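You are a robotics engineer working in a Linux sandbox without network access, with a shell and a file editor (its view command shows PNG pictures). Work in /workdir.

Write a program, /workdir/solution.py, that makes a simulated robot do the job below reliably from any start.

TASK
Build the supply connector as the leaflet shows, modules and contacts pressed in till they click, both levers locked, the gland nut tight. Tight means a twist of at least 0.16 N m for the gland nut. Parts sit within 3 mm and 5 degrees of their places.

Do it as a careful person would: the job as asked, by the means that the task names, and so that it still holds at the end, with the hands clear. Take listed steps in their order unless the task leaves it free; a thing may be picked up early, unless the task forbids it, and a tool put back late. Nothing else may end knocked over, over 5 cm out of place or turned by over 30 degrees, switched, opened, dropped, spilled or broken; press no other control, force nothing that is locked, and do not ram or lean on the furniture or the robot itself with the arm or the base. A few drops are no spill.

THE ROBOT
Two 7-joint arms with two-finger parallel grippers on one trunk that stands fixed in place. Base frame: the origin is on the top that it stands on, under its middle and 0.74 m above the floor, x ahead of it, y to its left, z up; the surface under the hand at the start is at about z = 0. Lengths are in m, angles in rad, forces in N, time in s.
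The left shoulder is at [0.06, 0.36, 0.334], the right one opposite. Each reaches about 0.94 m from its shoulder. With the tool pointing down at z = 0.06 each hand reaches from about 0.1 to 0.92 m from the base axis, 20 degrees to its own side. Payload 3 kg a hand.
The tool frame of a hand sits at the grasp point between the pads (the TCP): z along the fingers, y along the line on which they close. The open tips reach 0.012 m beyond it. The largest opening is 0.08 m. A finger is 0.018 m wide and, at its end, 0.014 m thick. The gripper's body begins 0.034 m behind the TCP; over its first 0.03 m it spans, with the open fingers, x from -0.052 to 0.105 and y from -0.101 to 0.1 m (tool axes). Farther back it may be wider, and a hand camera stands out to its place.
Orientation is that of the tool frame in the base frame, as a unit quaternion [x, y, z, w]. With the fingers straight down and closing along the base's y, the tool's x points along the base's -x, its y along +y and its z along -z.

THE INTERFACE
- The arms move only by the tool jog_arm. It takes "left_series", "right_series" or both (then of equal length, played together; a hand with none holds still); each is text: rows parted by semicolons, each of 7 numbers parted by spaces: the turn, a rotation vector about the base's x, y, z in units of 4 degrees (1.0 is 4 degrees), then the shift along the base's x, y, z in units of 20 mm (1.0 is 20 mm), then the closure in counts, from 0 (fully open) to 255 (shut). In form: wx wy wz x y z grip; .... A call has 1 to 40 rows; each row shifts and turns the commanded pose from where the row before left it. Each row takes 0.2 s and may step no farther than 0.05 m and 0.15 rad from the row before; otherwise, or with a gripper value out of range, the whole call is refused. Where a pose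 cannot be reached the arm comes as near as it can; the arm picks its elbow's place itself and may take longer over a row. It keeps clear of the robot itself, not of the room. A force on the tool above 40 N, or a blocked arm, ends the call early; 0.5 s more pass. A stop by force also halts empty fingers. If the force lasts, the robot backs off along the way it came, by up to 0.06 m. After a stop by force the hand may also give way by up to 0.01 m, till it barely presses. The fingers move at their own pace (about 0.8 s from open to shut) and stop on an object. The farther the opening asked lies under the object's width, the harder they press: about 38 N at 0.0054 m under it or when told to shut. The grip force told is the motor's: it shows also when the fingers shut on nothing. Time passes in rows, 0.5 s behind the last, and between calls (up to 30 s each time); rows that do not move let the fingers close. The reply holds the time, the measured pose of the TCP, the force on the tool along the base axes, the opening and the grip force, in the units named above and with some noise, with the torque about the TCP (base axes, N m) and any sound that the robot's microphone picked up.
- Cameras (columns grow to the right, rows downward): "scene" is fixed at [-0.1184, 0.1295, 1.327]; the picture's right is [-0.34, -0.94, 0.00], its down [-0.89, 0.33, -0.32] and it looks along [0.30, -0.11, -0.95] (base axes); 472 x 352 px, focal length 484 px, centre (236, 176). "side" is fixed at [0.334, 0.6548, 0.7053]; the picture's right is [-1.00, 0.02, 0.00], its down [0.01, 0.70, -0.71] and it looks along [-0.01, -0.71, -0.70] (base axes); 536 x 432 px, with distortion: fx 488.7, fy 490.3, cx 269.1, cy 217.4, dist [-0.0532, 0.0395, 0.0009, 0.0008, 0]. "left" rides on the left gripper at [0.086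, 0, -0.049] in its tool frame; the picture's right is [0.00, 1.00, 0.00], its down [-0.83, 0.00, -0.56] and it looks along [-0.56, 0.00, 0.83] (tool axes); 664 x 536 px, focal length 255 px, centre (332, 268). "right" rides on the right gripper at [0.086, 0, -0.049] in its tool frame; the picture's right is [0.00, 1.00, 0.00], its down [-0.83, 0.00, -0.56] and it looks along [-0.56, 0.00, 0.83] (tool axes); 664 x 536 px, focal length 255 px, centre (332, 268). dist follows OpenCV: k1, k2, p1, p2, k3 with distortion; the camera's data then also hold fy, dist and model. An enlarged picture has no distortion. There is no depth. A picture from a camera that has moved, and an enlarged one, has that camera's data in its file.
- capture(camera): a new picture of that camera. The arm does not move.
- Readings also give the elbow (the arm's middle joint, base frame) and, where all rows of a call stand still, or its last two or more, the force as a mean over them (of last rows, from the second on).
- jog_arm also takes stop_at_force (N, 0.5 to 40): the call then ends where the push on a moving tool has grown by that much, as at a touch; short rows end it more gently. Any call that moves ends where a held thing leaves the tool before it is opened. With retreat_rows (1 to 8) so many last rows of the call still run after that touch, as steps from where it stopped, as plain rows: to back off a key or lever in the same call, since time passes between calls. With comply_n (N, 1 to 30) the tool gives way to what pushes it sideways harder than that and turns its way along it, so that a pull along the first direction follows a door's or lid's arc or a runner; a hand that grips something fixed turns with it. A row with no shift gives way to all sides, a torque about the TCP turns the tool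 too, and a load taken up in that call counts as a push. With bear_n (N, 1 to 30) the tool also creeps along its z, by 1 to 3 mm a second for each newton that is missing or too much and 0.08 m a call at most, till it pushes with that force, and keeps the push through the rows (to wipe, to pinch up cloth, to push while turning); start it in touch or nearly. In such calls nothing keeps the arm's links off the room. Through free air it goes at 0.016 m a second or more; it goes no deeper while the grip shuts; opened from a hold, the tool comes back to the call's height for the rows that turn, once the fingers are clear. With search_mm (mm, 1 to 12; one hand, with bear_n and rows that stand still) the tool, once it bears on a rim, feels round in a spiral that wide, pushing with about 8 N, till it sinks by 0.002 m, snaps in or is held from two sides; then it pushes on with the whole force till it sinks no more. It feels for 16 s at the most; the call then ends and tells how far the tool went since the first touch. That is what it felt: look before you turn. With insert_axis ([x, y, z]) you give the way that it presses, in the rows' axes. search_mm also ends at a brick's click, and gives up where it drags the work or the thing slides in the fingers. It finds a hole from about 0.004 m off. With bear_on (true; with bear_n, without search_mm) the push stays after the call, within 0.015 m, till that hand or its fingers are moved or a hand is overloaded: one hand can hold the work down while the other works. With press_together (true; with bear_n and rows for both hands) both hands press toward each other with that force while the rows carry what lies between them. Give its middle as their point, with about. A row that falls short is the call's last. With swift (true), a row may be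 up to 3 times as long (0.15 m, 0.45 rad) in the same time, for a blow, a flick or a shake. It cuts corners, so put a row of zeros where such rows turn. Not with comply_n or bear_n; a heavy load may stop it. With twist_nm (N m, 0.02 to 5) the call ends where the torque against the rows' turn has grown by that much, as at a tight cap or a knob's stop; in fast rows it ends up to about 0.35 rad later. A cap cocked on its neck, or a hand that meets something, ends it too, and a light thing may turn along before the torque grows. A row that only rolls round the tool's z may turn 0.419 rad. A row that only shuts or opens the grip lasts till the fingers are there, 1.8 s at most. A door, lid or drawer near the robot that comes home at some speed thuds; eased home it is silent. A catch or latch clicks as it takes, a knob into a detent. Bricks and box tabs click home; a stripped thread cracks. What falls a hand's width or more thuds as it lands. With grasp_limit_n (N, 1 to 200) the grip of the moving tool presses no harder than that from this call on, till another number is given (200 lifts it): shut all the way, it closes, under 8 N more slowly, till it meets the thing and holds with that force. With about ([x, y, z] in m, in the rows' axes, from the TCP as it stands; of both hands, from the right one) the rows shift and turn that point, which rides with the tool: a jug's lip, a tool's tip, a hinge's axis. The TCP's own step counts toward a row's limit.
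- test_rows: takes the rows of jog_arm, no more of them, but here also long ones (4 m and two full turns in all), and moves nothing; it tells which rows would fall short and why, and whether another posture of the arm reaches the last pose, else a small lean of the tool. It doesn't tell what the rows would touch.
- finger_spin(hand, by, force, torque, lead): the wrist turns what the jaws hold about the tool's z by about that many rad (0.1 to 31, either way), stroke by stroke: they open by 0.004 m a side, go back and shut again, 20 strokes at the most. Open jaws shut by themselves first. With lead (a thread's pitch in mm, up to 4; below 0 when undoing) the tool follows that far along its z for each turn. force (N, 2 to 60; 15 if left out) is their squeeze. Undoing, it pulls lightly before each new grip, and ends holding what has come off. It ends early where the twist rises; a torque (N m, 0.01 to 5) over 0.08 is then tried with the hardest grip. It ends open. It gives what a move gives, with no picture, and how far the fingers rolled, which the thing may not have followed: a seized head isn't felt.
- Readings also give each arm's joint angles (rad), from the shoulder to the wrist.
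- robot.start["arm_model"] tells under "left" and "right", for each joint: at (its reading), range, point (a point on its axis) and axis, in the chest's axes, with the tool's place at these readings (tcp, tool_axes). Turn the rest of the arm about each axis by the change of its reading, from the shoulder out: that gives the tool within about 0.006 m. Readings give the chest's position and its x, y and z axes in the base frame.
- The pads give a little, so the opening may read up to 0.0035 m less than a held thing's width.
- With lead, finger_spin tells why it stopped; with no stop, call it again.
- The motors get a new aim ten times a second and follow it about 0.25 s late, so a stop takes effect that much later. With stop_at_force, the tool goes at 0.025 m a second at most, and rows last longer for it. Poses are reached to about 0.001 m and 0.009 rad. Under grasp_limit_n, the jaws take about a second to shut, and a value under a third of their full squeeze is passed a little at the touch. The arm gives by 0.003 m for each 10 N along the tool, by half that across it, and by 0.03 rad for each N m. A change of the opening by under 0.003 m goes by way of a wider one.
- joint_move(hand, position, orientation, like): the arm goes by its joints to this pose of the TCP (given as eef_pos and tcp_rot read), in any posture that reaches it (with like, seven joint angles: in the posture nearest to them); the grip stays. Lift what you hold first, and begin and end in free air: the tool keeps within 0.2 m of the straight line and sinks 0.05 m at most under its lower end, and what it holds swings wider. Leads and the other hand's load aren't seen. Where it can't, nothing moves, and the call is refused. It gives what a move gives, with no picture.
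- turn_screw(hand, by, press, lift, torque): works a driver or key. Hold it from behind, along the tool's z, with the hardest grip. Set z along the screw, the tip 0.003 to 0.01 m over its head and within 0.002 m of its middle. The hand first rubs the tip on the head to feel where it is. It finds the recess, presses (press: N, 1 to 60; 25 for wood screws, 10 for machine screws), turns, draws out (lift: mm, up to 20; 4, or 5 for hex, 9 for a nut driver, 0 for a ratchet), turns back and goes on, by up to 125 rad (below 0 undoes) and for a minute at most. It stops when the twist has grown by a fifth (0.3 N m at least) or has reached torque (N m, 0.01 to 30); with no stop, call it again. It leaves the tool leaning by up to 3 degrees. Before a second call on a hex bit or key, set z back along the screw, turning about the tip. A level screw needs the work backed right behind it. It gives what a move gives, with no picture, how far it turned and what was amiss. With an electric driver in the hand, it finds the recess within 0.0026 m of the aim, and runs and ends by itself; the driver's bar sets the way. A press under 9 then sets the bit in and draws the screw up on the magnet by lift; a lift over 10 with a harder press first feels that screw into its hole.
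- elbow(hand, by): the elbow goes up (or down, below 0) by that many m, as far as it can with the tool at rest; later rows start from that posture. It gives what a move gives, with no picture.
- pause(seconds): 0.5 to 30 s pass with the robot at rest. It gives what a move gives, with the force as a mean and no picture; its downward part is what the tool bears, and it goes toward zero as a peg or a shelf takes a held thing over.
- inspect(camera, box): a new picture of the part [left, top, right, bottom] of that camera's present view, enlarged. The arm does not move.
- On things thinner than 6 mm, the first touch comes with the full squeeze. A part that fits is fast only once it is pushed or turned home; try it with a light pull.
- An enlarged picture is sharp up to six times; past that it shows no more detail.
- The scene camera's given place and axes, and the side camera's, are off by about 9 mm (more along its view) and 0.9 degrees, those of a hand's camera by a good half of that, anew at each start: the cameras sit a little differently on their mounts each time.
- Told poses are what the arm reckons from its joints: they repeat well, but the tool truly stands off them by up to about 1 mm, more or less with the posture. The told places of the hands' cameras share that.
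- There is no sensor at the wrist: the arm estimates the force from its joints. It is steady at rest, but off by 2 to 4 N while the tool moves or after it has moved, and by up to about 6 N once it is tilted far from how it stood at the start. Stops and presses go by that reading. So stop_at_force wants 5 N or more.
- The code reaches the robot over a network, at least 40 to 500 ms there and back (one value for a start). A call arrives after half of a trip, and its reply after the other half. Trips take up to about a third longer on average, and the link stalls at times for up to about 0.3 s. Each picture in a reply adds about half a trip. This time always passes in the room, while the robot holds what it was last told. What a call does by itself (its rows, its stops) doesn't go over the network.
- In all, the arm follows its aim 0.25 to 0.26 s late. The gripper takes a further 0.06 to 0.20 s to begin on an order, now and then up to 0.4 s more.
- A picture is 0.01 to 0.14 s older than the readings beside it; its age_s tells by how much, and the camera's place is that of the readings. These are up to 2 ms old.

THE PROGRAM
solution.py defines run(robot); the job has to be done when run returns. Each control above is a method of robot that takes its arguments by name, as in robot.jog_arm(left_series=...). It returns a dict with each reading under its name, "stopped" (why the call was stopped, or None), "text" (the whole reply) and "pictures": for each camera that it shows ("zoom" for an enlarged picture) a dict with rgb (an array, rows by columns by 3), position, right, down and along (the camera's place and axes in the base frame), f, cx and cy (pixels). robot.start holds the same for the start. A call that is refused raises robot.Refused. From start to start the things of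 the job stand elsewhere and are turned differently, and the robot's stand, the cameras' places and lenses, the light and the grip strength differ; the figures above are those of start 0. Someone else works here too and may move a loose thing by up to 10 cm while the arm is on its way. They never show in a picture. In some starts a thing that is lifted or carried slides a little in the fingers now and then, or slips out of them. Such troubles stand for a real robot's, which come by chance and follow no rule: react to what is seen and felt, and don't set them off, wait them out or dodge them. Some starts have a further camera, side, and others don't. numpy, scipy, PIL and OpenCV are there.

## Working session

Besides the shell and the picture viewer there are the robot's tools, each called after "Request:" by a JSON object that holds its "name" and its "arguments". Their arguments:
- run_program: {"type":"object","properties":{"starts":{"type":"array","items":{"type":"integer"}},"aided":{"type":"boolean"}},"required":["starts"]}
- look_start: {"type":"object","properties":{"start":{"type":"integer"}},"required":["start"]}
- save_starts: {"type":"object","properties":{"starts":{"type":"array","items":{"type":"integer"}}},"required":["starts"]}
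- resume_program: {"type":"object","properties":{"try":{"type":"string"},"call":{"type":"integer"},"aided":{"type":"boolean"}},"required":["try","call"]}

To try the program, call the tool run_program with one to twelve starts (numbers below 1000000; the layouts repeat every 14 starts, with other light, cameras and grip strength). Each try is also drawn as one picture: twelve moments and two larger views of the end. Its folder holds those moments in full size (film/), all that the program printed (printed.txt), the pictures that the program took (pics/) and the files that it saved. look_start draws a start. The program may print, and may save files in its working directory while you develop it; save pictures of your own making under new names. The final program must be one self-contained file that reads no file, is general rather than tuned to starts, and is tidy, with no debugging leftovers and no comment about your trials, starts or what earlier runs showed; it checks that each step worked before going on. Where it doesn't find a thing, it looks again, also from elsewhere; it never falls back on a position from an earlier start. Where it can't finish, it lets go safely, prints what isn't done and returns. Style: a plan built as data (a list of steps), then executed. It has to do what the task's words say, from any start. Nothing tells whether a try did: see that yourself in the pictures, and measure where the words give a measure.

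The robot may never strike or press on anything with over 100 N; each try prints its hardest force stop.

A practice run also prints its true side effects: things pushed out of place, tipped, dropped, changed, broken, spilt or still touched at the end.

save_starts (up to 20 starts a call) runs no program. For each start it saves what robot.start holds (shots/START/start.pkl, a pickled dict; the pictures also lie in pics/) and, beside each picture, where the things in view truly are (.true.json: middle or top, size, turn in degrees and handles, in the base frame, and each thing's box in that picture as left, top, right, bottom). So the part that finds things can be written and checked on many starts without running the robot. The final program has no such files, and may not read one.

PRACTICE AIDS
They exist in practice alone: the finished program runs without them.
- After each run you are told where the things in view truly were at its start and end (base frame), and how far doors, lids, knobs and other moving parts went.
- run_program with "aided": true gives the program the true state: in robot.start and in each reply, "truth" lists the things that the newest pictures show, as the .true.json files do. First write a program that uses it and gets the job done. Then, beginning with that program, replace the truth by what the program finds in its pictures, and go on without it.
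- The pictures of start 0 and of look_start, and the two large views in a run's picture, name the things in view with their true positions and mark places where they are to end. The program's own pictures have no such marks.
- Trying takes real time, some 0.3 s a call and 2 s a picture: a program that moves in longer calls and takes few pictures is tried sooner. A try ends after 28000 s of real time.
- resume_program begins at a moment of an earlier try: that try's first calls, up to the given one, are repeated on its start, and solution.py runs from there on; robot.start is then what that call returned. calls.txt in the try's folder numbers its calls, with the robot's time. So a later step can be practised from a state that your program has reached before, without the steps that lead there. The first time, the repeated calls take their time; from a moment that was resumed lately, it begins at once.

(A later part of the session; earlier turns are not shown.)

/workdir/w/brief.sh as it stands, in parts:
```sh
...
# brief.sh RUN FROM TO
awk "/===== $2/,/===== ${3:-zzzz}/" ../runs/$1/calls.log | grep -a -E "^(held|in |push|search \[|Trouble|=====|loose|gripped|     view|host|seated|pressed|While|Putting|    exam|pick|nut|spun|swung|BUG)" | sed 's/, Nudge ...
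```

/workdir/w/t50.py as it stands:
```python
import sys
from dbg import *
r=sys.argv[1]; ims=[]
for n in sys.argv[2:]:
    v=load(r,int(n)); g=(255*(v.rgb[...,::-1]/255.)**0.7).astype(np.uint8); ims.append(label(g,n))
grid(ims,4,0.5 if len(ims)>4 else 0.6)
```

```bash
cd /workdir/w && sed -n 600,760p ../runs/071_start159/calls.log | sed 's/head pan, tilt: \[[^]]*\]//; s/ q \[[^]]*\] drift [0-9.]*//' | cut -c1-210 | grep -v '^     view' 
```

```text
===== the first contact in the black module 0 step 12 cpu 128 rss 518
pick first contact ('left', '[ 0.   0.  31.5] yaw 90.00 tilt 180.00', 27, np.float64(1.5), Nudge(skew=0.0, offset=0.0, leeway=0.0, sidle=0.0))
317 t=602.4 jog_arm left {'left_series': 1, 'grasp_limit_n': 200} p [ 254.1 -232.8  129. ] F [-2.4, 2.8, -0.4] open 27.2 g 0.0  
318 t=604.6 joint_move left {} p [ 414.6 -232.3   86.6] F [-2.2, 1.2, 0.4] open 27.2 g 0.0 
319 t=604.6 inspect left {'box': [280, 247, 391, 336]} p [ 414.6 -232.3   86.6] F [-2.2, 1.2, 0.4] open 27.2 g 0.0  
loose first contact [ 413.44 -232.62    0.7 ] yaw 72.88 tilt 0.00 moved [-0.5  0.6  0.7] 0.61 56
320 t=606.8 jog_arm left {'left_series': 4} p [ 413.8 -232.3   70.6] F [0.2, 1.6, 1.1] open 27.2 g 0.0  
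321 t=609.6 jog_arm left {'left_series': 10, 'stop_at_force': 8} p [ 413.9 -232.1   32.3] F [-1.5, 3.3, -0.3] open 27.2 g 0.0  
322 t=610.9 jog_arm left {'left_series': 1, 'grasp_limit_n': 200} p [ 413.9 -232.    32.3] F [-1.0, 3.1, 0.6] open 9.8 g 41.2  
gripped 9.8 [0.4554 0.6233 0.0958]
323 t=612.8 jog_arm left {'left_series': 5} p [ 413.8 -232.1   87.9] F [0.1, 1.2, -0.7] open 9.8 g 41.2  
324 t=612.8 inspect left {'box': [245, 321, 429, 470]} p [ 413.8 -232.1   87.9] F [0.1, 1.2, -0.7] open 9.8 g 41.2  
held first contact moved [-0.1  0.6 -0.1] [ 0.6 -0.1  0. ] 0.52 44
325 t=616.4 joint_move left {} p [ 262.3 -169.5  139.6] F [-1.2, 2.8, -0.5] open 9.8 g 41.3 
326 t=616.4 inspect left {'box': [244, 322, 429, 471]} p [ 262.3 -169.5  139.6] F [-1.2, 2.8, -0.5] open 9.8 g 41.3  
held first contact moved [-0.2  0.1  0.1] [-0.  -0.2 -0. ] 0.58 47
327 t=616.4 inspect left {'box': [286, 223, 401, 317]} p [ 261.8 -170.1  139.2] F [-1.2, 2.8, -0.5] open 9.8 g 41.3  
host black module [ 253.44 -170.49   43.07] yaw 0.21 tilt 0.00 moved [-1.2 -0.4  0.1] 0.64 98
328 t=619.9 jog_arm left {'left_series': 5} p [ 261.2 -169.9  122.3] F [-2.5, 2.2, -0.4] open 9.8 g 41.2  
329 t=621.5 jog_arm left {'left_series': 4} p [ 261.2 -170.3  122.7] F [-1.8, 2.8, 2.0] open 9.8 g 40.6  
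330 t=621.5 inspect left {'box': [244, 322, 429, 471]} p [ 261.2 -170.3  122.7] F [-1.8, 2.8, 2.0] open 9.8 g 40.6  
held first contact moved [ 0.2 -0.  -0.1] [ 0.1 -0.2 -0. ] 0.64 47
331 t=621.5 inspect left {'box': [281, 239, 410, 343]} p [ 260.7 -170.8  122.3] F [-1.8, 2.8, 2.0] open 9.8 g 40.6  
host black module [ 253.77 -170.46   42.93] yaw 0.25 tilt 0.00 moved [-0.9 -0.4 -0.1] 0.59 98
332 t=624.8 jog_arm left {'left_series': 4} p [ 261.4 -169.5  114.7] F [-3.6, 3.7, 0.0] open 9.8 g 40.9  
333 t=626.5 jog_arm left {'left_series': 4} p [ 261.4 -169.5  114.7] F [-3.3, 3.5, 0.3] open 9.8 g 41.0  
334 t=628.1 jog_arm left {'left_series': 4} p [ 262.1 -170.9  114.6] F [-2.5, 4.4, -0.3] open 9.8 g 41.1  
335 t=631.2 jog_arm left {'left_series': 13, 'stop_at_force': 10} p [ 262.2 -170.1   98.7] F [-0.8, 3.1, -2.0] open 9.8 g 40.9   | stopped in row 11 (left hand): the force on the tool changed by as much as was 
336 t=632.8 pause right {'seconds': 0.8} p [ 535.6 -359.6  846.8] F [2.3, -0.1, 1.6] open 33.8 g 0.1  
in [ 0.6 -0.   4.5] [-0.7  3.  -2.4] lift -0.0
337 t=636.1 jog_arm left {'left_series': 12, 'stop_at_force': 25} p [ 262.6 -171.3   92.1] F [-4.5, 8.2, 21.0] open 9.9 g 40.3   | heard: snap
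push 25 [ 1.  -0.9 -2.3] [-4.5  8.2 21. ] 1
338 t=638.2 jog_arm left {'left_series': 1, 'grasp_limit_n': 200} p [ 262.8 -171.    92.5] F [-2.4, 2.4, 0.1] open 14.7 g 0.0  
339 t=640.1 jog_arm left {'left_series': 5} p [ 261.7 -169.8  138.1] F [-0.6, 2.6, 0.5] open 14.7 g 0.1  
STATE 13_0 call 339
===== the second contact in the black module 0 step 13 cpu 140 rss 518
pick second contact ('right', '[ 0.   -0.91 31.38] yaw -90.00 tilt 165.00', 27, np.float64(6.2), Nudge(skew=0.0, offset=0.0, leeway=0.0, sidle=0.0))
340 t=663.8 joint_move left {} p [586.2   5.3 491.9] F [-1.4, 5.1, 2.6] open 14.7 g 0.0 
341 t=666.9 joint_move left {} p [535.8 359.4 846.2] F [-0.5, 6.0, 3.7] open 14.7 g 0.0 
342 t=668.9 jog_arm right {'right_series': 1, 'grasp_limit_n': 200} p [ 535.2 -360.5  846.8] F [2.0, 0.4, 2.1] open 26.9 g 0.0  
343 t=672.0 joint_move right {} p [ 595.1 -451.9  663.9] F [0.6, 0.4, 3.6] open 26.9 g 0.1 
344 t=674.8 joint_move right {} p [ 576.  -376.9  422.2] F [2.7, 0.1, 4.0] open 26.9 g 0.0 
345 t=676.6 joint_move right {} p [ 497.8 -528.   249.3] F [1.9, -0.1, 3.1] open 26.9 g 0.0 
346 t=678.2 joint_move right {} p [ 337.7 -604.1  130.6] F [-0.6, -0.4, 1.8] open 26.9 g 0.1 
347 t=680.3 joint_move right {} p [  41.2 -525.5   84.5] F [0.9, -1.5, 0.7] open 26.9 g 0.0 
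348 t=680.3 inspect right {'box': [273, 242, 388, 335]} p [  41.2 -525.5   84.5] F [0.9, -1.5, 0.7] open 26.9 g 0.0  
loose second contact [  33.81 -511.3    -0.1 ] yaw 31.05 tilt 0.00 moved [ 0.2  1.6 -0.1] 0.48 57
349 t=682.8 jog_arm right {'right_series': 5} p [  39.7 -520.8   68.6] F [1.6, -0.6, 0.0] open 26.9 g 0.0  
350 t=685.6 jog_arm right {'right_series': 10, 'stop_at_force': 8} p [  35.1 -511.1   31.2] F [1.1, -0.7, 0.3] open 26.9 g 0.1  
351 t=687.0 jog_arm right {'right_series': 1, 'grasp_limit_n': 200} p [  35.1 -511.2   31.2] F [1.0, -0.8, 0.3] open 9.9 g 40.7  
gripped 9.9 [ 0.8177  0.8729 -0.0765]
352 t=688.9 jog_arm right {'right_series': 5} p [  34.6 -511.5   86.4] F [0.9, -1.1, 0.6] open 9.9 g 40.7  
353 t=688.9 inspect right {'box': [233, 306, 436, 469]} p [  34.6 -511.5   86.4] F [0.9, -1.1, 0.6] open 9.9 g 40.7  
held second contact moved [ 0.5 -0.9 -0.3] [ 0.6 -0.1 -0.2] 0.48 45
EXC 354 joint_move it found no way there; nothing moved
EXC from [-0.485, 0.36, -1.194, 2.826, -2.71, -0.426, -1.082] to [-0.376, 0.091, -0.609, 2.741, -1.513, -0.108, -1.977]  feet links ['325@0', '358@0', '150@20', '128@0'] hand 47@0 stand links ['329@29', '435@29
354 t=693.5 joint_move right {} p [ 196.3 -590.7   73.7] F [0.1, 0.2, 0.6] open 9.9 g 40.8 
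355 t=695.5 joint_move right {} p [ 350.  -618.4  117.1] F [0.5, -0.2, 2.9] open 9.8 g 40.7 
356 t=698.4 joint_move right {} p [ 538.1 -488.5  259.4] F [0.4, -0.9, 1.9] open 9.8 g 40.3 
357 t=700.2 joint_move right {} p [ 437.7 -272.9  209.9] F [0.6, -0.2, 0.1] open 9.8 g 41.1 
358 t=701.9 joint_move right {} p [ 252.7 -173.4  143.1] F [0.1, -0.5, -0.1] open 9.8 g 40.8 
359 t=703.0 joint_move right {} p [ 247.  -169.1  139.2] F [0.8, -0.8, -0.1] open 9.8 g 40.9 
360 t=703.0 inspect right {'box': [232, 305, 436, 470]} p [ 247.  -169.1  139.2] F [0.8, -0.8, -0.1] open 9.8 g 40.9  
held second contact moved [ 0.8  1.1 -0.6] [ 0.6  0.  -0.2] 0.36 42
361 t=703.0 inspect right {'box': [270, 186, 395, 287]} p [ 246.8 -169.5  139.5] F [0.8, -0.8, -0.1] open 9.8 g 40.9  
host black module [ 255.44 -170.77   42.79] yaw -0.19 tilt 0.00 moved [ 0.8 -0.7 -0.2] 0.57 86
362 t=706.4 jog_arm right {'right_series': 5} p [ 246.9 -169.1  121.9] F [-0.1, -0.3, 0.5] open 9.8 g 40.9  
363 t=706.4 inspect right {'box': [235, 305, 442, 472]} p [ 246.9 -169.1  121.9] F [-0.1, -0.3, 0.5] open 9.8 g 40.9  
held second contact moved [-2.6 -0.1  2.8] [ 0.1  0.  -0. ] 0.36 41
364 t=706.4 inspect right {'box': [264, 206, 401, 317]} p [ 246.8 -169.4  122.3] F [-0.1, -0.3, 0.5] open 9.8 g 40.9  
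host black module [ 255.48 -170.85   43.  ] yaw -0.13 tilt 0.00 moved [ 0.8 -0.8  0. ] 0.59 73
365 t=709.6 jog_arm right {'right_series': 4} p [ 250.6 -169.   116.1] F [0.4, -0.1, 0.2] open 9.8 g 41.2  
366 t=709.6 inspect right {'box': [240, 305, 436, 464]} p [ 250.6 -169.   116.1] F [0.4, -0.1, 0.2] open 9.8 g 41.2  
held second contact moved [-3.2 -1.1 -9.9] [ 0.5  0.  -0.1] 0.41 48
367 t=709.6 inspect right {'box': [264, 220, 403, 332]} p [ 250.3 -169.2  116.6] F [0.4, -0.1, 0.2] open 9.8 g 41.2  
host black module [ 255.51 -170.68   43.4 ] yaw -0.18 tilt 0.00 moved [ 0.8 -0.6  0.4] 0.66 67
368 t=712.7 jog_arm right {'right_series': 4} p [ 250.5 -169.9  105.8] F [-1.4, 0.5, 1.4] open 9.8 g 40.9  
369 t=714.4 jog_arm right {'right_series': 4} p [ 250.8 -170.   105.9] F [-2.6, 1.0, 1.8] open 9.8 g 41.2  
370 t=716.6 jog_arm right {'right_series': 14, 'stop_at_force': 10} p [ 251.1 -169.5   99.3] F [-0.2, -0.3, 1.4] open 9.8 g 41.1   | stopped in row 7 (right hand): the force on the tool changed by as much as wa
371 t=718.2 pause right {'seconds': 0.8} p [ 251.  -169.9  100. ] F [0.0, 1.6, -1.0] open 9.8 g 40.9  
in [ 0.1  0.4 14.2] [ 0.   1.6 -1. ] lift -0.0
372 t=719.5 jog_arm right {'right_series': 2} p [ 250.8 -170.1  105. ] F [0.1, -1.3, -1.9] open 9.8 g 41.2  
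373 t=721.1 jog_arm right {'right_series': 4} p [ 250.  -170.5  106.1] F [1.1, 1.9, -1.6] open 9.8 g 40.8  
374 t=722.8 jog_arm right {'right_series': 4} p [ 249.1 -170.6  106.2] F [2.1, 0.7, -1.3] open 9.8 g 41.1  
375 t=724.4 jog_arm right {'right_series': 4} p [ 248.7 -170.6  106.2] F [2.2, 0.9, -1.3] open 9.8 g 41.3  
376 t=726.4 jog_arm right {'right_series': 13, 'stop_at_force': 10} p [ 248.7 -170.   100. ] F [-0.1, 0.5, 0.0] open 9.8 g 41.2   | stopped in row 6 (right hand): the force on the tool changed by as much as was
377 t=728.0 pause right {'seconds': 0.8} p [ 248.7 -170.1  100. ] F [0.3, 1.8, 0.2] open 9.8 g 41.5  
in [-2.2  0.2 14.2] [0.3 1.8 0.2] lift -0.0
378 t=729.3 jog_arm right {'right_series': 2} p [ 248.4 -171.2  105.3] F [1.2, 0.3, -1.9] open 9.8 g 41.2  
379 t=731.0 jog_arm right {'right_series': 4} p [ 252.4 -170.7  105.2] F [-1.6, 2.2, -0.8] open 9.8 g 41.3  
380 t=732.6 jog_arm right {'right_series': 4} p [ 252.4 -170.7  105.2] F [-1.5, 2.2, -0.9] open 9.8 g 40.6  
381 t=734.3 jog_arm right {'right_series': 4} p [ 252.6 -170.6  105.8] F [0.0, -0.2, -1.9] open 9.8 g 41.3  
382 t=736.2 jog_arm right {'right_series': 14, 'stop_at_force': 10} p [ 252.4 -170.   100.9] F [-0.4, -0.1, 2.1] open 9.8 g 41.3   | stopped in row 5 (right hand): the force on the tool changed by as much as wa
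383 t=737.8 pause right {'seconds': 0.8} p [ 252.4 -170.   100.9] F [-3.0, 1.4, 3.0] open 9.8 g 41.0  
in [ 1.5  0.3 15.1] [-3.   1.4  3. ] lift -0.0
384 t=739.1 jog_arm right {'right_series': 2} p [ 252.6 -170.6  105.3] F [1.4, -0.2, -1.2] open 9.8 g 41.2  
385 t=740.7 jog_arm right {'right_series': 4} p [ 247.8 -170.7  106. ] F [3.2, 1.3, 0.7] open 9.8 g 40.9  
386 t=742.4 jog_arm right {'right_series': 4} p [ 247.4 -170.7  106. ] F [3.3, 1.2, 0.4] open 9.8 g 41.4  
387 t=744.0 jog_arm right {'right_series': 4} p [ 246.9 -170.8  106.1] F [3.2, 1.4, 0.5] open 9.8 g 40.9  
388 t=746.1 jog_arm right {'right_series': 13, 'stop_at_force': 10} p [ 246.6 -170.    99.6] F [3.4, 1.5, 0.0] open 9.8 g 41.1   | stopped in row 6 (right hand): the force on the tool changed by as much as was 
389 t=747.7 pause right {'seconds': 0.8} p [ 246.6 -170.    99.6] F [3.4, 1.3, 0.4] open 9.8 g 41.1  
in [-4.3  0.3 13.8] [3.4 1.3 0.4] lift -0.0
390 t=749.0 jog_arm right {'right_series': 2} p [ 246.  -170.7  105.5] F [1.0, -1.2, -1.3] open 9.8 g 40.8  
391 t=750.6 jog_arm right {'right_series': 4} p [ 254.5 -170.8  105.5] F [-3.2, 2.5, 1.3] open 9.9 g 41.0  
392 t=752.3 jog_arm right {'right_series': 4} p [ 255.  -170.9  105.9] F [-2.6, 1.3, 0.0] open 9.9 g 41.7  
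393 t=754.0 jog_arm right {'right_series': 4} p [ 255.  -170.9  106. ] F [-2.4, 1.4, 0.0] open 9.9 g 41.3  
394 t=756.0 jog_arm right {'right_series': 14, 'stop_at_force': 10} p [ 255.  -169.7  101.5] F [-2.8, 0.1, 4.6] open 9.8 g 41.0   | stopped in row 6 (right hand): the force on the tool changed by as much as was
395 t=757.6 pause right {'seconds': 0.8} p [ 255.  -169.7  101.5] F [-2.6, 0.0, 4.2] open 9.8 g 40.8  
in [ 4.1  0.6 15.7] [-2.6  0.   4.2] lift -0.0
396 t=758.9 jog_arm right {'right_series': 2} p [ 254.7 -170.7  104.6] F [1.3, 0.4, -0.4] open 9.8 g 40.6  
397 t=760.5 jog_arm right {'right_series': 4} p [ 251.7 -170.7  104.9] F [3.0, 0.3, -0.3] open 9.8 g 41.3  
398 t=762.1 jog_arm right {'right_series': 4} p [ 250.9 -170.7  105.7] F [2.6, 0.9, -0.9] open 9.8 g 41.0  
399 t=764.1 jog_arm right {'right_series': 14, 'stop_at_force': 10} p [ 250.5 -170.   100.6] F [0.6, 0.8, 2.5] open 9.8 g 40.8   | stopped in row 6 (right hand): the force on the tool changed by as much as was 
400 t=765.8 pause right {'seconds': 0.8} p [ 250.4 -170.2  100.7] F [1.1, 2.0, 1.6] open 9.8 g 40.9  
in [-0.5  0.1 14.9] [1.1 2.  1.6] lift -0.0
401 t=771.6 jog_arm right {'right_series': 4, 'bear_n': 12, 'search_mm': 4, 'insert_axis': [0.0, 0.0, -1.0]} p [ 248.6 -169.2   95.2] F [1.8, -0.4, 1.1] open 9.8 g 41.5  the right tool went since the first touc
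402 t=773.3 pause right {'seconds': 0.8} p [ 248.5 -169.2   95.3] F [1.8, -0.4, -0.4] open 9.8 g 40.8  
search [-2.4  1.1  9.5] [ 1.8 -0.4 -0.4] .06]
right_opening: 0.0098
right_grasp_force: 40.8
right_joint angles: [-0.093, -0.215, 0.946, 2.957, 0.607, 0.618, -2.857]
right_elbow: [0.046, -0.2908, 0.6531]
chest position: [-0.0002, -0.0001, 0.3342]
chest axes: [[1.0, 0.0, 0.0], [0.0, 1.0, 0.0], [0.0, 0.0, 1.0]]

403 t=774.7 jog_arm right {'right_series': 3} p [ 248.  -169.6  115.9] F [-0.1, -0.4, -2.3] open 9.8 g 40.8  
404 t=774.7 inspect right {'box': [221, 327, 449, 511]} p [ 248.  -169.6  115.9] F [-0.1, -0.4, -2.3] open 9.8 g 40.8  
held second contact moved [ 7.8 -0.5 -1.8] [ 1.   4.6 -0.3] 0.53 42
405 t=774.7 inspect right {'box': [257, 215, 400, 330]} p [ 247.7 -170.   116.4] F [-0.1, -0.4, -2.3] open 9.8 g 40.8  
host black module [ 258.9  -169.08   43.24] yaw -0.03 tilt 0.00 moved [4.2 1.  0.2] 0.23 78
406 t=777.9 jog_arm right {'right_series': 4} p [ 242.2 -170.4  115.2] F [-0.1, 0.4, -2.1] open 9.8 g 41.1  
407 t=777.9 inspect right {'box': [213, 314, 456, 511]} p [ 242.2 -170.4  115.2] F [-0.1, 0.4, -2.1] open 9.8 g 41.1  
held second contact moved [-3.4 -0.1 -1.2] [-0.2 -0.1  0.1] 0.43 46
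408 t=777.9 inspect right {'box': [249, 200, 403, 324]} p [ 242.1 -170.8  115.2] F [-0.1, 0.4, -2.1] open 9.8 g 41.1  
host black module [ 254.15 -170.24   42.84] yaw -0.01 tilt 0.00 moved [-0.5 -0.2 -0.2] 0.27 65
409 t=781.1 jog_arm right {'right_series': 4} p [ 245.  -170.6  104.6] F [0.2, -0.3, -1.3] open 9.8 g 41.1  
410 t=781.1 inspect right {'box': [212, 323, 457, 520]} p [ 245.  -170.6  104.6] F [0.2, -0.3, -1.3] open 9.8 g 41.1  
held second contact moved [ 5.4 -0.6 12.8] [ -0.3 -12.1   0.1] 0.60 22
411 t=781.1 inspect right {'box': [248, 222, 408, 351]} p [ 244.7 -170.7  105. ] F [0.2, -0.3, -1.3] open 9.8 g 41.1  
host black module [ 256.51 -169.65   42.81] yaw -1.40 tilt 0.00 moved [ 1.8  0.4 -0.2] 0.16 60
412 t=784.4 jog_arm right {'right_series': 5} p [ 241.3 -170.4  117.7] F [0.8, -1.0, -2.0] open 9.8 g 40.8  
```

```bash
cd /workdir/w && sed -n 641,1010p ../runs/071_start159/calls.log | grep -a -E "^(held|in |push|search \[|Trouble|=====|loose|gripped|     view|host|seated|pressed|While|pick|BUG)" | cut -c1-130 | paste -sd'|' | sed 's/|     view \([0-9]*\)|\(held\|loose\|host\|seated\|    exam\)/|\1 \2/g; s/|     view [0-9]*//g; s/second contact//g; s/black module//g' | tr '|' '\n' | awk 'NR<12 || NR>24'; cat t72.py
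```

```text
===== the  in the  0 step 13 cpu 140 rss 518
pick  ('right', '[ 0.   -0.91 31.38] yaw -90.00 tilt 165.00', 27, np.float64(6.2), Nudge(skew=0.0, offset=0.0, leewa
112 loose  [  33.81 -511.3    -0.1 ] yaw 31.05 tilt 0.00 moved [ 0.2  1.6 -0.1] 0.48 57
gripped 9.9 [ 0.8177  0.8729 -0.0765]
113 held  moved [ 0.5 -0.9 -0.3] [ 0.6 -0.1 -0.2] 0.48 45
114 held  moved [ 0.8  1.1 -0.6] [ 0.6  0.  -0.2] 0.36 42
115 host  [ 255.44 -170.77   42.79] yaw -0.19 tilt 0.00 moved [ 0.8 -0.7 -0.2] 0.57 86
116 held  moved [-2.6 -0.1  2.8] [ 0.1  0.  -0. ] 0.36 41
117 host  [ 255.48 -170.85   43.  ] yaw -0.13 tilt 0.00 moved [ 0.8 -0.8  0. ] 0.59 73
118 held  moved [-3.2 -1.1 -9.9] [ 0.5  0.  -0.1] 0.41 48
119 host  [ 255.51 -170.68   43.4 ] yaw -0.18 tilt 0.00 moved [ 0.8 -0.6  0.4] 0.66 67
126 held  moved [ 4.4  0.2 -2.2] [ 0.4  0.1 -0. ] 0.51 45
127 host  [ 251.85 -167.93   43.41] yaw 0.68 tilt 0.00 moved [-2.8  2.1  0.4] 0.21 78
in [ 0.2 -0.1  9.7] [ 0.1 -0.7 -1.6] lift -0.0
in [-2.4 -0.6  9.8] [ 0.  -0.9 -1.8] lift -0.0
in [2.9 0.2 8.9] [-0.7 -0.7  0. ] lift -0.0
in [-5.   0.1  9.1] [-0.3 -0.2 -1.8] lift -0.0
in [4.7 0.1 9.1] [ 0.  -0.9 -0.6] lift -0.0
in [-0.   0.4  9.3] [ 0.2 -0.2 -1.9] lift -0.0
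search [-0.7  4.   7.3] [-2.2  0.   5. ] : [-0.0179, -0.286, 0.6421]
push 25 [-0.6  3.8  6.6] [ 0.  -0.4  1.4] 1
128 host  [ 256.16 -166.52   43.05] yaw 0.84 tilt 0.00 moved [1.5 3.5 0.1] 0.20 73
push 25 [ 2.6 -2.8  6.6] [-1.1  3.8  4.6] 1
pressed 6.6 [-1.1  3.8  4.6] 1
Trouble with the  in the : the  does not go home
===== the  in the  1 step 13 cpu 170 rss 518
pick  ('left', '[ 0.  -4.  31.5] yaw 90.00 tilt 180.00', 27, np.float64(4.1), Nudge(skew=0.0, offset=0.0, leeway=0.0
133 loose  [ 241.9  -165.79   72.93] yaw -114.28 tilt 29.33 moved [-0.3 -0.9  0.1] 0.66 35
gripped 9.9 [-0.519   0.2603 -0.1847]
134 held  moved [ 2.1  0.1 -1.4] [-0.2 -0.1 -0. ] 0.33 45
135 held  moved [-0.8  0.   0.5] [-0.2  0.1 -0. ] 0.40 45
136 host  [ 257.86 -171.83   42.85] yaw -0.10 tilt 0.00 moved [ 3.2 -1.8 -0.1] 0.09 116
137 held  moved [-0.1  0.   0. ] [-0.1  0.1 -0. ] 0.39 44
138 host  [ 252.5  -172.19   42.88] yaw 0.55 tilt 0.00 moved [-2.2 -2.1 -0.1] 0.10 108
in [ 1.   0.3 10.4] [-1.7  2.1 -2. ] lift -0.0
in [-2.4  0.3 10.3] [-2.2  3.1 -0.7] lift -0.0
in [ 2.3  0.1 10.3] [-1.7  3.7 -3. ] lift -0.0
in [-3.7  1.1 10.3] [-1.5  3.5 -2.8] lift -0.0
in [ 4.1 -1.9 10.3] [-0.9  2.5 -1.6] lift -0.0
in [ 0.2 -0.6 10.3] [-1.   3.1 -3.1] lift -0.0
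search [ 1.9 -0.4  9.7] [-3.8  4.1  6.5] , -0.3622, 0.6539]
139 held  moved [ 1.5 -0.1 -0.9] [-0.  -0.1 -0. ] 0.37 42
140 host  [ 255.79 -169.56   43.16] yaw 0.29 tilt 0.00 moved [1.1 0.5 0.2] 0.10 110
141 held  moved [-1.5  0.1  0.7] [-0.3 -0.2  0. ] 0.37 42
142 host  [ 253.07 -166.46   42.36] yaw -0.23 tilt 0.00 moved [-1.6  3.6 -0.6] 0.10 110
in [ 0.7 -0.  10.2] [ 0.1 -0.2 -0.8] lift -0.0
in [-2.   0.3 10.3] [-1.9  2.4 -2.1] lift -0.0
in [ 2.2 -0.4 10.1] [-0.5  2.1 -3.2] lift -0.0
in [-4.3  0.9 10.5] [-1.1  3.  -2.8] lift -0.0
in [ 4.3 -1.3 10.2] [-1.6  3.  -3.2] lift -0.0
in [ 0.1  0.5 10.5] [-0.9  2.1 -1.3] lift -0.0
search [ 1.1 -0.1  9.6] [-2.7  5.   8.3] [-0.003, -0.3622, 0.6539]
Trouble with the  in the : the  does not go in
pick  ('left', '[ 0.   0.  31.5] yaw 90.00 tilt 180.00', 27, np.float64(1.5), Nudge(skew=0.0, offset=0.0, leeway=0.0
pick  ('left', '[ 0.   0.  31.5] yaw 90.00 tilt 180.00', 27, np.float64(1.3), Nudge(skew=0.0, offset=0.0, leeway=0.0
pick  ('left', '[ 0.   0.  31.5] yaw 90.00 tilt 180.00', 27, np.float64(1.5), Nudge(skew=0.0, offset=0.0, leeway=0.0
pick  ('left', '[ 0.   0.  31.5] yaw 90.00 tilt 180.00', 27, np.float64(1.3), Nudge(skew=0.0, offset=0.0, leeway=0.0
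143 held  moved [ 1.4 -0.8 -0.7] [ 0.1  6.2 -0. ] 0.35 43
===== the  in the  2 step 13 cpu 190 rss 518
pick  ('left', '[ 0.   0.  31.5] yaw -90.00 tilt 180.00', 27, np.float64(1.6), Nudge(skew=0.0, offset=0.0, leeway=0.
144 loose  [ 403.71 -119.97    0.2 ] yaw -165.39 tilt 0.00 moved [3.7 0.4 0.2] 0.14 56
Trouble with the  in the : the  is not where it was
===== the  in the  3 step 13 cpu 194 rss 518
from dbg import *
import sys
r=sys.argv[1]; ims=[]
for n in map(int,sys.argv[2:]):
    v=load(r,n); name,p,R=v.d['load']; th=v.things[name]
    others=sum((t.solids() for k,t in v.things.items() if k!=name),Solids())
    ims.append(label(overlay(v,[(th.shape,v.tool*Pose(p,R))],others),'%d %s'%(n,(p*1e3).round(1))))
grid(ims,4,.6)
```

```bash
cd /workdir/w && cat dbg.py | head -50; python t72.py 071_start159 113 114 116 118 120 122 124 126
```

```text
import cv2, numpy as np, json, glob, pickle
from lib import *
def overlay(view, items, others=None, gamma=0.7, zoom=1):
    g=(255*(view.rgb[...,::-1]/255.)**gamma).astype(np.uint8)
    g=cv2.resize(g,None,fx=zoom,fy=zoom,interpolation=cv2.INTER_CUBIC) if zoom!=1 else g.copy()
    for shape,pose in items:
        m=Marks(view,shape,pose,others or Solids(),0)
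        sup=Match([m],[np.eye(6)]).support(np.zeros(6)) if len(m.weight) else []
        for p,a,s in zip(m.pixels,m.across,sup):
            t=a[::-1]*[1,-1]*2; p=(p+.5)*zoom-.5
            cv2.line(g,tuple(np.round((p-t)*16).astype(int)),tuple(np.round((p+t)*16).astype(int)),(0,int(255*min(1,s*1.5)),int(255*min(1,2*(1-s)))),1,cv2.LINE_AA,4)
    return g
def grid(ims,cols=3,scale=1.0,out='/workdir/w/v.png'):
    ims=[cv2.resize(i,None,fx=scale,fy=scale,interpolation=cv2.INTER_AREA) if scale!=1 else i for i in ims]
    h=max(i.shape[0] for i in ims); w=max(i.shape[1] for i in ims)
    ims=[cv2.copyMakeBorder(i,0,h-i.shape[0],0,w-i.shape[1],0) for i in ims]
    while len(ims)%cols: ims.append(ims[0]*0)
    cv2.imwrite(out,np.vstack([np.hstack(ims[i:i+cols]) for i in range(0,len(ims),cols)]))
def label(im,t,at=(4,14)):
    cv2.putText(im,t,at,0,.5,(0,0,0),3); cv2.putText(im,t,at,0,.5,(0,255,255),1); return im
def old(n):
    import meas
    c=meas.L(n); R=c['R']
    return View(dict(position=c['t'],right=R[:,0],down=R[:,1],along=R[:,2],f=c['f'],cx=c['cx'],cy=c['cy'],rgb=c['rgb']))
def show(P): return '%s yaw %.2f tilt %.2f'%(np.round(P.p*1e3,2),np.arctan2(P.R[1,0],P.R[0,0])/DEG,np.arccos(np.clip(P.R[2,2],-1,1))/DEG)
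def run_dir(r): return sorted(glob.glob(f'/workdir/runs/{r}*'))[-1] if not str(r).startswith('/') else r
def load(r,n,mount=None):
    d=pickle.load(open(f'{run_dir(r)}/v{n:03d}.pkl','rb'))
    v=View({**d['pic'],'rgb':cv2.imdecode(d['png'],1)},mount[d['hand']] if mount else Pose(*d['mount']),Solids((Pose(p,R),h,r_) for p,R,h,r_ in d['blinds']))
    v.d=d; v.hand=d['hand']; v.id=n; v.tool=Pose(*d['tool']); v.things={k:Thing(k,a,Pose(p,R),f) for k,(a,p,R,f) in d['things'].items()}
    return v
def count(r): return len(glob.glob(run_dir(r)+'/v*.pkl'))
np.set_printoptions(precision=4,suppress=True,linewidth=200)
def mounts(r): return {h:Pose(*m) for h,m in pickle.load(open('/workdir/w/mounts.pkl','rb'))[run_dir(r)].items()}
def rect(v,P,ur,vr,s=0.2,step=10,gamma=.7):
    "plane z=0 of pose P; u along P.x, v along P.y; mm"
    u,w=np.meshgrid(np.arange(*ur,s),np.arange(*vr,s)); px=v.project(P(np.stack([u,w,0*u],-1)*MM)).astype(np.float32)
    g=cv2.remap(np.ascontiguousarray(v.rgb[...,::-1]),px,None,cv2.INTER_CUBIC); g=(255*(g/255.)**gamma).astype(np.uint8); o=g.copy()
    for a in range(-1000,1000,step):
        x=int(round((a-ur[0])/s)); y=int(round((a-vr[0])/s)); cv2.line(o,(x,0),(x,len(g)),(0,255,255)); cv2.line(o,(0,y),(g.shape[1],y),(0,255,255))
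    g=cv2.addWeighted(g,.8,o,.2,0)
    for a in range(-1000,1000,step):
        x=int(round((a-ur[0])/s)); y=int(round((a-vr[0])/s)); cv2.putText(g,str(a),(x+1,10),0,.33,(0,255,255)); cv2.putText(g,str(a),(0,y-1),0,.33,(0,255,255))
    return g
```

View /workdir/w/v.png

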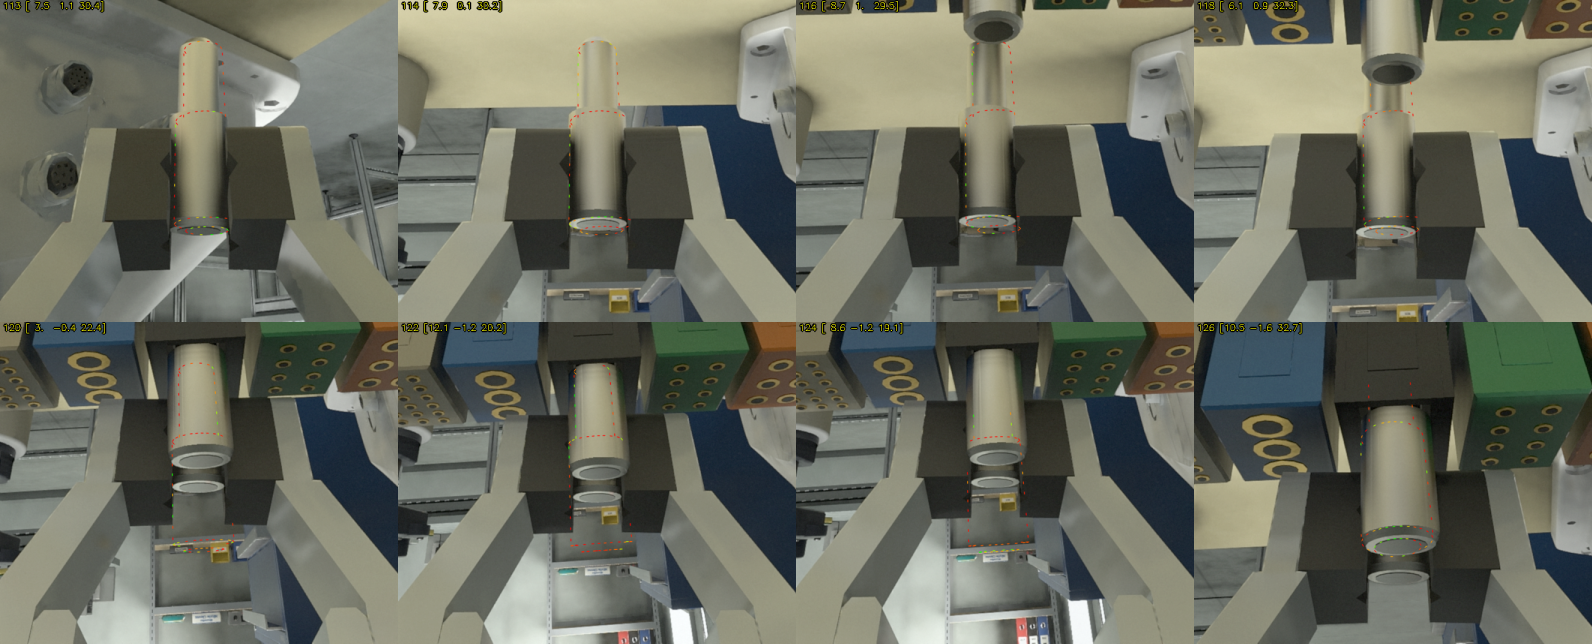

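```bash
cd /workdir/w && python t50.py 071_start159 128 129 130 131 132 133 134 136; wc -l ../src/i_skills.py; sed -n 1,330p ../src/i_skills.py
```

```text
609 ../src/i_skills.py


# ---------------------------------------------------------------- handling

@dataclass
class Fitting:
    """How a kind of part goes in. Heights count from its seat, in mm."""
    clear: float        # where it is free of everything
    mouth: float        # where it first meets its guide
    guided: float       # where it may be let go at the latest
    force: float        # how hard it is pressed home, in N
    pads: tuple         # for each press with the fingertips, the places (mm) where they may bear
    clicks: bool = False
    straddle: float = 0.0   # how far the fingers are open for that
    probes: tuple = (0,)    # where it is tried, along the camera's line of sight, before the hand feels round


FITTINGS = {
    "frame": Fitting(40, 9, 3, 8, ([(0, 41, 16.4)], [(0, -41, 16.4)])),
    "module": Fitting(52, 15, 7, 22, ([(0, 0, 36), (0, 3, 36), (0, -3, 36)],), True),
    "contact": Fitting(45, 16, 7, 25, ([(0, 0, 34), (3, 0, 34), (-3, 0, 34)],), True,
                       probes=(0, 2.2, -2.2, 4.4, -4.4, 0)),
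    "gasket": Fitting(80, 13, 7, 8, tuple([(0, side * y, 6) for y in (45, 35, 25)] for side in (1, -1)),
                      straddle=0.049),
    "hood": Fitting(75, 7, 0, 10, ([(0, 45, 66)], [(0, -45, 66)])),
    "plug": Fitting(40, 14, 5, 8, ([(0, 0, 24)],)),
    "nut": Fitting(45, 8, 2, 5, ([(0, 0, 26)],)),
}
DOWN = [0.0, 0.0, -1.0]
SOFT_GRIP, FULL_GRIP = 2, 200      # N


def box_round(thing, margin, pose=None):
    """Corners of a box that holds a thing with a margin."""
    points = (pose or thing.pose)(thing.shape.skin)
    return (points[:, None] + margin * np.r_[np.eye(3), -np.eye(3)]).reshape(-1, 3)


def convincing(cell, thing, fit):
    """Whether enough of a thing's edges show; a contact mirrors its surroundings and shows fewer."""
    return fit.share > (0.3 if thing.kind == "contact" else 0.4) - 0.03 * min(cell.tries, 4) and fit.amount > 8


def fit_in_hand(view, thing, tool, held, others):
    """Where a view shows a held part, which may have slid and swung about the line on which the fingers close."""
    believed = tool * held

    def fitted(shift, angle, pitch):
        start = believed.turned(tool.R[:, 1] * angle * DEG, tool(Z * PAD_MIDDLE)).shifted(shift * MM)
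        ways = freedom(tool.R.T * np.array([[5], [1], [5]]) * MM, [tool.R[:, 1] * pitch * DEG])
        fit = fit_shape([view], thing.shape, start, ways, others, guesses=2)
        ways = freedom(np.eye(3) * 0.7 * MM, tool.R.T * np.array([[0.7], [min(pitch, 0.7)], [0.7]]) * DEG)
        fit = fit_shape([view], thing.shape, fit.pose, ways, others, guesses=0)
        return counted_once(view, thing.shape, fit.pose, others)

    # The pitch of a contact or of a part seen face on hardly shows: it counts as unchanged unless that fits badly.
    pitch, lengthwise = (0.2, believed.R[:, 2]) if thing.kind == "contact" else (7, tool.R[:, 0])
    fit = fitted(0 * Z, 0, pitch)
    if thing.kind != "gasket" and fit.pose.gap(believed)[1] > 4 * DEG:
        steady = fitted(0 * Z, 0, 0.2)
        fit = steady if steady.share > fit.share - 0.13 else fit
    slides = [(lengthwise * along, 0, pitch) for along in (-8, 8)]
    slides += [(-Z * drop, swing, 7) for drop in (0, 9) for swing in (-26, -13, 0, 13, 26)]
    slid = max((fitted(*slide) for slide in slides), key=Fit.evidence)
    shift, angle = fit.pose.gap(believed)
    factor, lead = (1.5, 5) if shift < 4 * MM and angle < 4 * DEG else (1.15, 2)
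    return slid if slid.evidence() > factor * fit.evidence() + lead else fit


def look_in_hand(cell, hand):
    """Measures how the held part sits in the fingers."""
    thing, held = cell.loads[hand]
    if thing.gives:
        thing.squash = min((cell.opening(hand) + 1.2 * MM) / thing.width, 1)
    view = cell.look(hand, box_round(thing, 12 * MM, cell.tool(hand) * held))
    fit = fit_in_hand(view, thing, cell.tool(hand), held, cell.solids())
    now = cell.tool(hand).inv() * fit.pose
    if thing.gives and not shows_both_ends(held):
        now = now * Pose(-Y * (held.inv() * now).p[1])
    DEBUG("held", thing.name, "moved", ((now(thing.shape.middle) - held(thing.shape.middle)) * 1e3).round(1), (turn_of(now.R @ held.R.T) / DEG).round(1), "%.2f %d" % (fit.share, fit.amount))
    if not convincing(cell, thing, fit):
        raise Trouble(f"the {thing.name} does not sit in the fingers as it should")
    cell.loads[hand] = thing, now


def require_firm_grip(cell, hand):
    """A part that has slid in the fingers is to be taken afresh, if it is one that stands well on the bench."""
    thing, held = cell.loads[hand]
    shift, angle = held.inv().gap(thing.taken)
    if thing.kind not in ("contact", "gasket") and (shift > (6 + cell.tries) * MM or angle > (10 + cell.tries) * DEG):
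        raise Trouble(f"the {thing.name} has slid in the fingers")


def look_at_host(cell, hand, host):
    """Where a fitted thing stands as a camera sees it from where it is."""
    view = cell.look(hand, box_round(host, 3 * MM))
    return host_in(cell, hand, view, host)


def host_in(cell, hand, view, host):
    """Where a fitted thing stands in a view; where it was put, if too little of it shows."""
    fit = fit_host(cell, hand, view, host)
    return fit.pose if fit.share > 0.3 and fit.amount > 25 else host.pose


def fit_host(cell, hand, view, host):
    """Fits a thing, together with the parts that have clicked into it, to a view."""
    guests = [thing for thing in cell.things.values() if thing.latched_in == host.name]
    poses = [host.pose.inv() * guest.pose for guest in guests]
    shape = Shape(sum((guest.shape.solids.placed(pose) for guest, pose in zip(guests, poses)), host.shape.solids),
                  np.concatenate([host.shape.edges, *(pose(guest.shape.edges) for guest, pose in zip(guests, poses))]),
                  host.shape.barrels)
    others = cell.solids([host, *guests])
    if cell.loads[hand]:
        others += cell.loads[hand][0].shape.solids.placed(cell.tool(hand) * cell.loads[hand][1])
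    ways = freedom([X * 3 * MM, Y * 3.5 * MM, Z * 0.7 * MM], [Z * DEG])
    fit = fit_shape([view], shape, host.pose, ways, others, guesses=3)
    DEBUG("host", host.name, show(fit.pose), "moved", ((fit.pose.p - host.pose.p) * 1e3).round(1), "%.2f %d" % (fit.share, fit.amount))
    return fit


def rise(cell, hand, height=HOVER):
    """Straight up from where the hand is, as far as the arm reaches."""
    cell.jog(hand, [cell.aims[hand].shifted(Z * height)], 0.07, rest=1)


def lift_out(cell, hand, height, nudge):
    """Lifts the part just gripped and looks how it sits; close to an arm's column it moves away from that first."""
    thing, start = cell.loads[hand][0], cell.aims[hand]
    offsets = np.concatenate([thing.pose(thing.shape.skin) - column.p for column, *_ in COLUMNS.items]) * [1, 1, 0]
    nearest = min(offsets, key=np.linalg.norm)
    away = unit(nearest) * max(0.1 - np.linalg.norm(nearest), 0)
    detour = [start.shifted(away + Z * 12 * MM)] * bool(away.any())
    if nudge.sidle:
        start = start.shifted(nudge.way_out(start.R))
        if cell.jog(hand, [start.shifted(Z * 3 * MM)], 0.025, stop_at_force=15):
            raise Trouble(f"the {thing.name} does not come out")
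    cell.jog(hand, [*detour, start.shifted(away + Z * height)], 0.07, rest=1)
    try:
        look_in_hand(cell, hand)
    except Trouble:
        if thing.gives:
            cell.jog(hand, [*detour, start.shifted(Z * MM)], 0.025, stop_at_force=8)
            let_go(cell, hand)
            cell.lose(thing, "swung in the fingers and was put back")
        raise


def let_go(cell, hand):
    thing, held = cell.loads[hand]
    thing.pose, thing.squash, cell.loads[hand] = cell.tool(hand) * held, 1.0, None
    cell.aims[hand] = cell.tool(hand)
    cell.set_fingers(hand, max(cell.opening(hand), thing.width) + LETTING_GO, grasp_limit_n=FULL_GRIP)
    rise(cell, hand)


def take(cell, thing, pick, lift=HOVER):
    """Looks at a part from above it, grips it and lifts it."""
    hand, thing.pose, thing.taken, thing.width = pick.hand, pick.pose, pick.grasp.tool, pick.grasp.width
    cell.take_turn(hand)
    cell.set_fingers(hand, pick.opening, grasp_limit_n=FULL_GRIP)
    cell.go(hand, pick.postures)
    view = cell.look(hand, box_round(thing, 14 * MM))
    ways = freedom(np.diag([6, 6, 1.5]) * MM, [Z * min(10 * DEG, 6 * MM / thing.shape.radius)])
    fit = fit_shape([view], thing.shape, thing.pose, ways, cell.solids([thing]), guesses=3)
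    DEBUG("loose", thing.name, show(fit.pose), "moved", ((fit.pose.p - thing.pose.p) * 1e3).round(1), "%.2f %d" % (fit.share, fit.amount))
    if convincing(cell, thing, fit):
        thing.pose = fit.pose if thing.shape.symmetry or fit.pose.R[2, 2] < 0.99 else Pose(fit.pose.p, thing.pose.R)
    elif not thing.jammed:
        cell.lose(thing, "is not where it was")
    if np.linalg.norm(thing.middle - pick.pose(thing.shape.middle)) > 5 * MM:
        raise Trouble(f"the {thing.name} has shifted")
    grip = pick.nudge.tool(thing.pose * pick.grasp.tool)
    cell.settle(hand, backed(grip, 0.7 * HOVER), within=0.6 * MM)
    if cell.jog(hand, [grip], 0.025, rest=2, stop_at_force=8) and cell.tool(hand).gap(grip)[0] > 2.5 * MM:
        rise(cell, hand)
        cell.lose(thing, "was in the way of the fingers")
    width = cell.grip(hand, SOFT_GRIP if thing.gives else FULL_GRIP)
    DEBUG("gripped", round(width * 1e3, 1), (cell.tool(hand).p - grip.p) * 1e3)
    least = 0.3 * thing.width if thing.gives else max(thing.width - 4.5 * MM, 1.2 * MM)
    if not least < width < thing.width + 2.5 * MM:
        cell.set_fingers(hand, pick.opening, grasp_limit_n=FULL_GRIP)
        rise(cell, hand)
        cell.lose(thing, "was not between the fingers")
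    cell.loads[hand], thing.jammed = (thing, cell.tool(hand).inv() * grip * pick.grasp.tool.inv()), False
    cell.grasps_used.append(pick.grasp.cost)
    lift_out(cell, hand, lift, pick.nudge)


def deliver(cell, hand, goals):
    """Brings the held part above the handiest of some goals; tells which."""
    number, q = plan_delivery(cell, hand, goals)
    if number is None:
        raise Trouble(f"the {cell.loads[hand][0].name} cannot be brought there as it is held")
    if goals.approach:
        cell.go(hand, q)
    return number


def stepping_stones(cell, hand):
    """Goals on open bench for the held part; if some are found from which it can go to its seat, the best of them."""
    thing = cell.loads[hand][0]
    goals, found = free_spots(cell, thing), []
    left = replace(goals, surcharges=goals.surcharges.copy())
    for _ in range(12 * bool(thing.seat)):
        number, _ = plan_delivery(cell, hand, left)
        if number is None or len(found) == 4:
            break
        goal = goals.poses[number]
        thing.pose = goal.shifted(-Z * thing.shape.solids.placed(goal).lowest())
        onward = plan_pick(cell, thing, seat_goals(thing, thing.seat))
        if onward:
            found.append((onward.cost + 0.5 * goals.surcharges[number], number))
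        shifts, angles = np.transpose([pose.gap(goal) for pose in goals.poses])
        left.surcharges += (shifts < 0.06) * np.where(angles < 0.6, 1000, 0.5)
    return Goals([goals.poses[min(found)[1]]], np.zeros(1), goals.approach) if found else goals


def put_down(cell, hand):
    """Sets the held part down on open bench."""
    thing = cell.loads[hand][0]
    goals = stepping_stones(cell, hand)
    goal = goals.poses[deliver(cell, hand, goals)]
    try:
        look_in_hand(cell, hand)
    except Trouble:
        print(f"Putting the {thing.name} down by feel.")
    home = goal * cell.loads[hand][1].inv()
    cell.jog(hand, [home.shifted(Z * 0.02)], 0.06)
    cell.jog(hand, [home.shifted(-Z * MM)], 0.012, stop_at_force=6)
    let_go(cell, hand)
    thing.pose = goal.shifted(-Z * thing.shape.solids.placed(goal).lowest())


def any_pick(cell, thing, goals, nudges):
    return next(filter(None, (plan_pick(cell, thing, goals, nudge, np.inf) for nudge in nudges)), None)


def pick_under_lever(cell, thing, goals):
    """For a part that is caught in the bow of an open lever: sets the lever ajar if the part can then be drawn out."""
    for lever in (cell.things[name] for name in LEVERS if not hood_is_on(cell)):
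        is_open, ajar = (replace(lever, pose=cell.housing * lever_pose(lever.name, angle)) for angle in (0, LEVER_AJAR))
        if is_open.solids().distance(thing.pose(thing.shape.skin)).min() < 0.015:
            cell.things[lever.name] = ajar
            pick = any_pick(cell, thing, goals, [replace(nudge, sidle=0.04) for nudge in NUDGES[:15]])
            cell.things[lever.name] = lever
            if pick:
                set_lever(cell, lever, LEVER_AJAR)
                return pick
    return None


def regrip(cell, thing):
    """Moves a part that cannot go straight to its seat onto open bench, turning it upright as far as may be."""
    goals = free_spots(cell, thing)
    pick = (any_pick(cell, thing, goals, NUDGES[:5]) or pick_under_lever(cell, thing, goals)
            or any_pick(cell, thing, goals, NUDGES[5:]))
    if not pick:
        cell.lose(thing, "cannot be gripped where it seems to lie")
    take(cell, thing, pick)
    put_down(cell, pick.hand)
    look_closely(cell, thing)


# ----------------------------------------------------------------- fitting

def encircles(thing, seat):
    """Whether a part is the gasket and lies round the modules, where it must not be swung about."""
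    offset = seat.inv() * thing.pose
    return (thing.kind == "gasket" and np.hypot(*offset.p[:2]) < 0.02 and offset.p[2] < 0.05
            and abs(offset.R[1, 1]) > 0.95)


def seat_goals(thing, seat):
    fitting, there = FITTINGS[thing.kind], encircles(thing, seat)
    lifts = np.unique(np.linspace(0, fitting.guided, 4)) * MM
    poses = [twin.shifted(Z * lift) for twin in ([seat] if there else twins(thing, seat)) for lift in lifts]
    return Goals(poses, np.resize(lifts, len(poses)) / (4 * MM), 0.0 if there else fitting.clear * MM)


def line_up(cell, hand, host, seat, height):
    """Brings the held part to a height above its seat, by sight; returns the tool's pose for the seat itself."""
    for round_ in range(4):
        look_in_hand(cell, hand)
        require_firm_grip(cell, hand)
        home = look_at_host(cell, hand, host) * seat * cell.loads[hand][1].inv()
        miss = np.linalg.norm((home.p - cell.tool(hand).p)[:2])
        cell.settle(hand, home.shifted(Z * (height + 8 * MM * (round_ == 0))), 0.06)
        if round_ and miss < 1.5 * MM:
            break
    return home


def insert(cell, hand, host, seat, lift):
    """Lowers the held part into its guide, down to a lift above its seat, and presses it home if that is none.

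    Returns by how much the hand felt it too high; a soft part tells nothing.
    """
    thing = cell.loads[hand][0]
    fitting = FITTINGS[thing.kind]
    for _ in range(2):
        if thing.kind == "gasket":
            line_up(cell, hand, host, seat, 0.04)
        home = line_up(cell, hand, host, seat, (fitting.mouth + 4) * MM)

        def height():
            return cell.tool(hand).p[2] - home.p[2]

        depth = lift + 1.5 * MM if thing.kind == "gasket" else lift or -2 * MM
        inside = max(lift + 2.5 * MM, 0.5 * fitting.mouth * MM)
        for number, aside in enumerate(fitting.probes):
            aim = home.shifted(np.cross(home.R[:, 1], Z) * aside * MM)
            if number:
                rise(cell, hand, (fitting.mouth + 4) * MM - height())
                cell.settle(hand, aim.shifted(Z * (fitting.mouth + 4) * MM))
            cell.jog(hand, [aim.shifted(Z * depth)], 0.01, rest=2, stop_at_force=10 if fitting.force > 5 else 6)
            DEBUG("in", ((cell.tool(hand).p - home.p) * 1e3).round(1), cell.force(hand), "lift", lift * 1e3)
            if height() < inside:
                break
        else:
            cell.jog(hand, [], rest=4, bear_n=min(fitting.force, 12), search_mm=4, insert_axis=DOWN)
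            DEBUG("search", ((cell.tool(hand).p - home.p) * 1e3).round(1), cell.force(hand), cell.now["text"][-300:])
        if height() < inside:
            break
        if thing.kind == "module" and height() < (fitting.mouth - 4) * MM:
            return height()     # it is wedged: drawn out, it would lift the frame; let go, it straightens
        rise(cell, hand, (fitting.mouth + 14) * MM - height())
    else:
        raise Trouble(f"the {thing.name} does not go in")
    if not lift and thing.kind not in ("gasket", "nut"):
```

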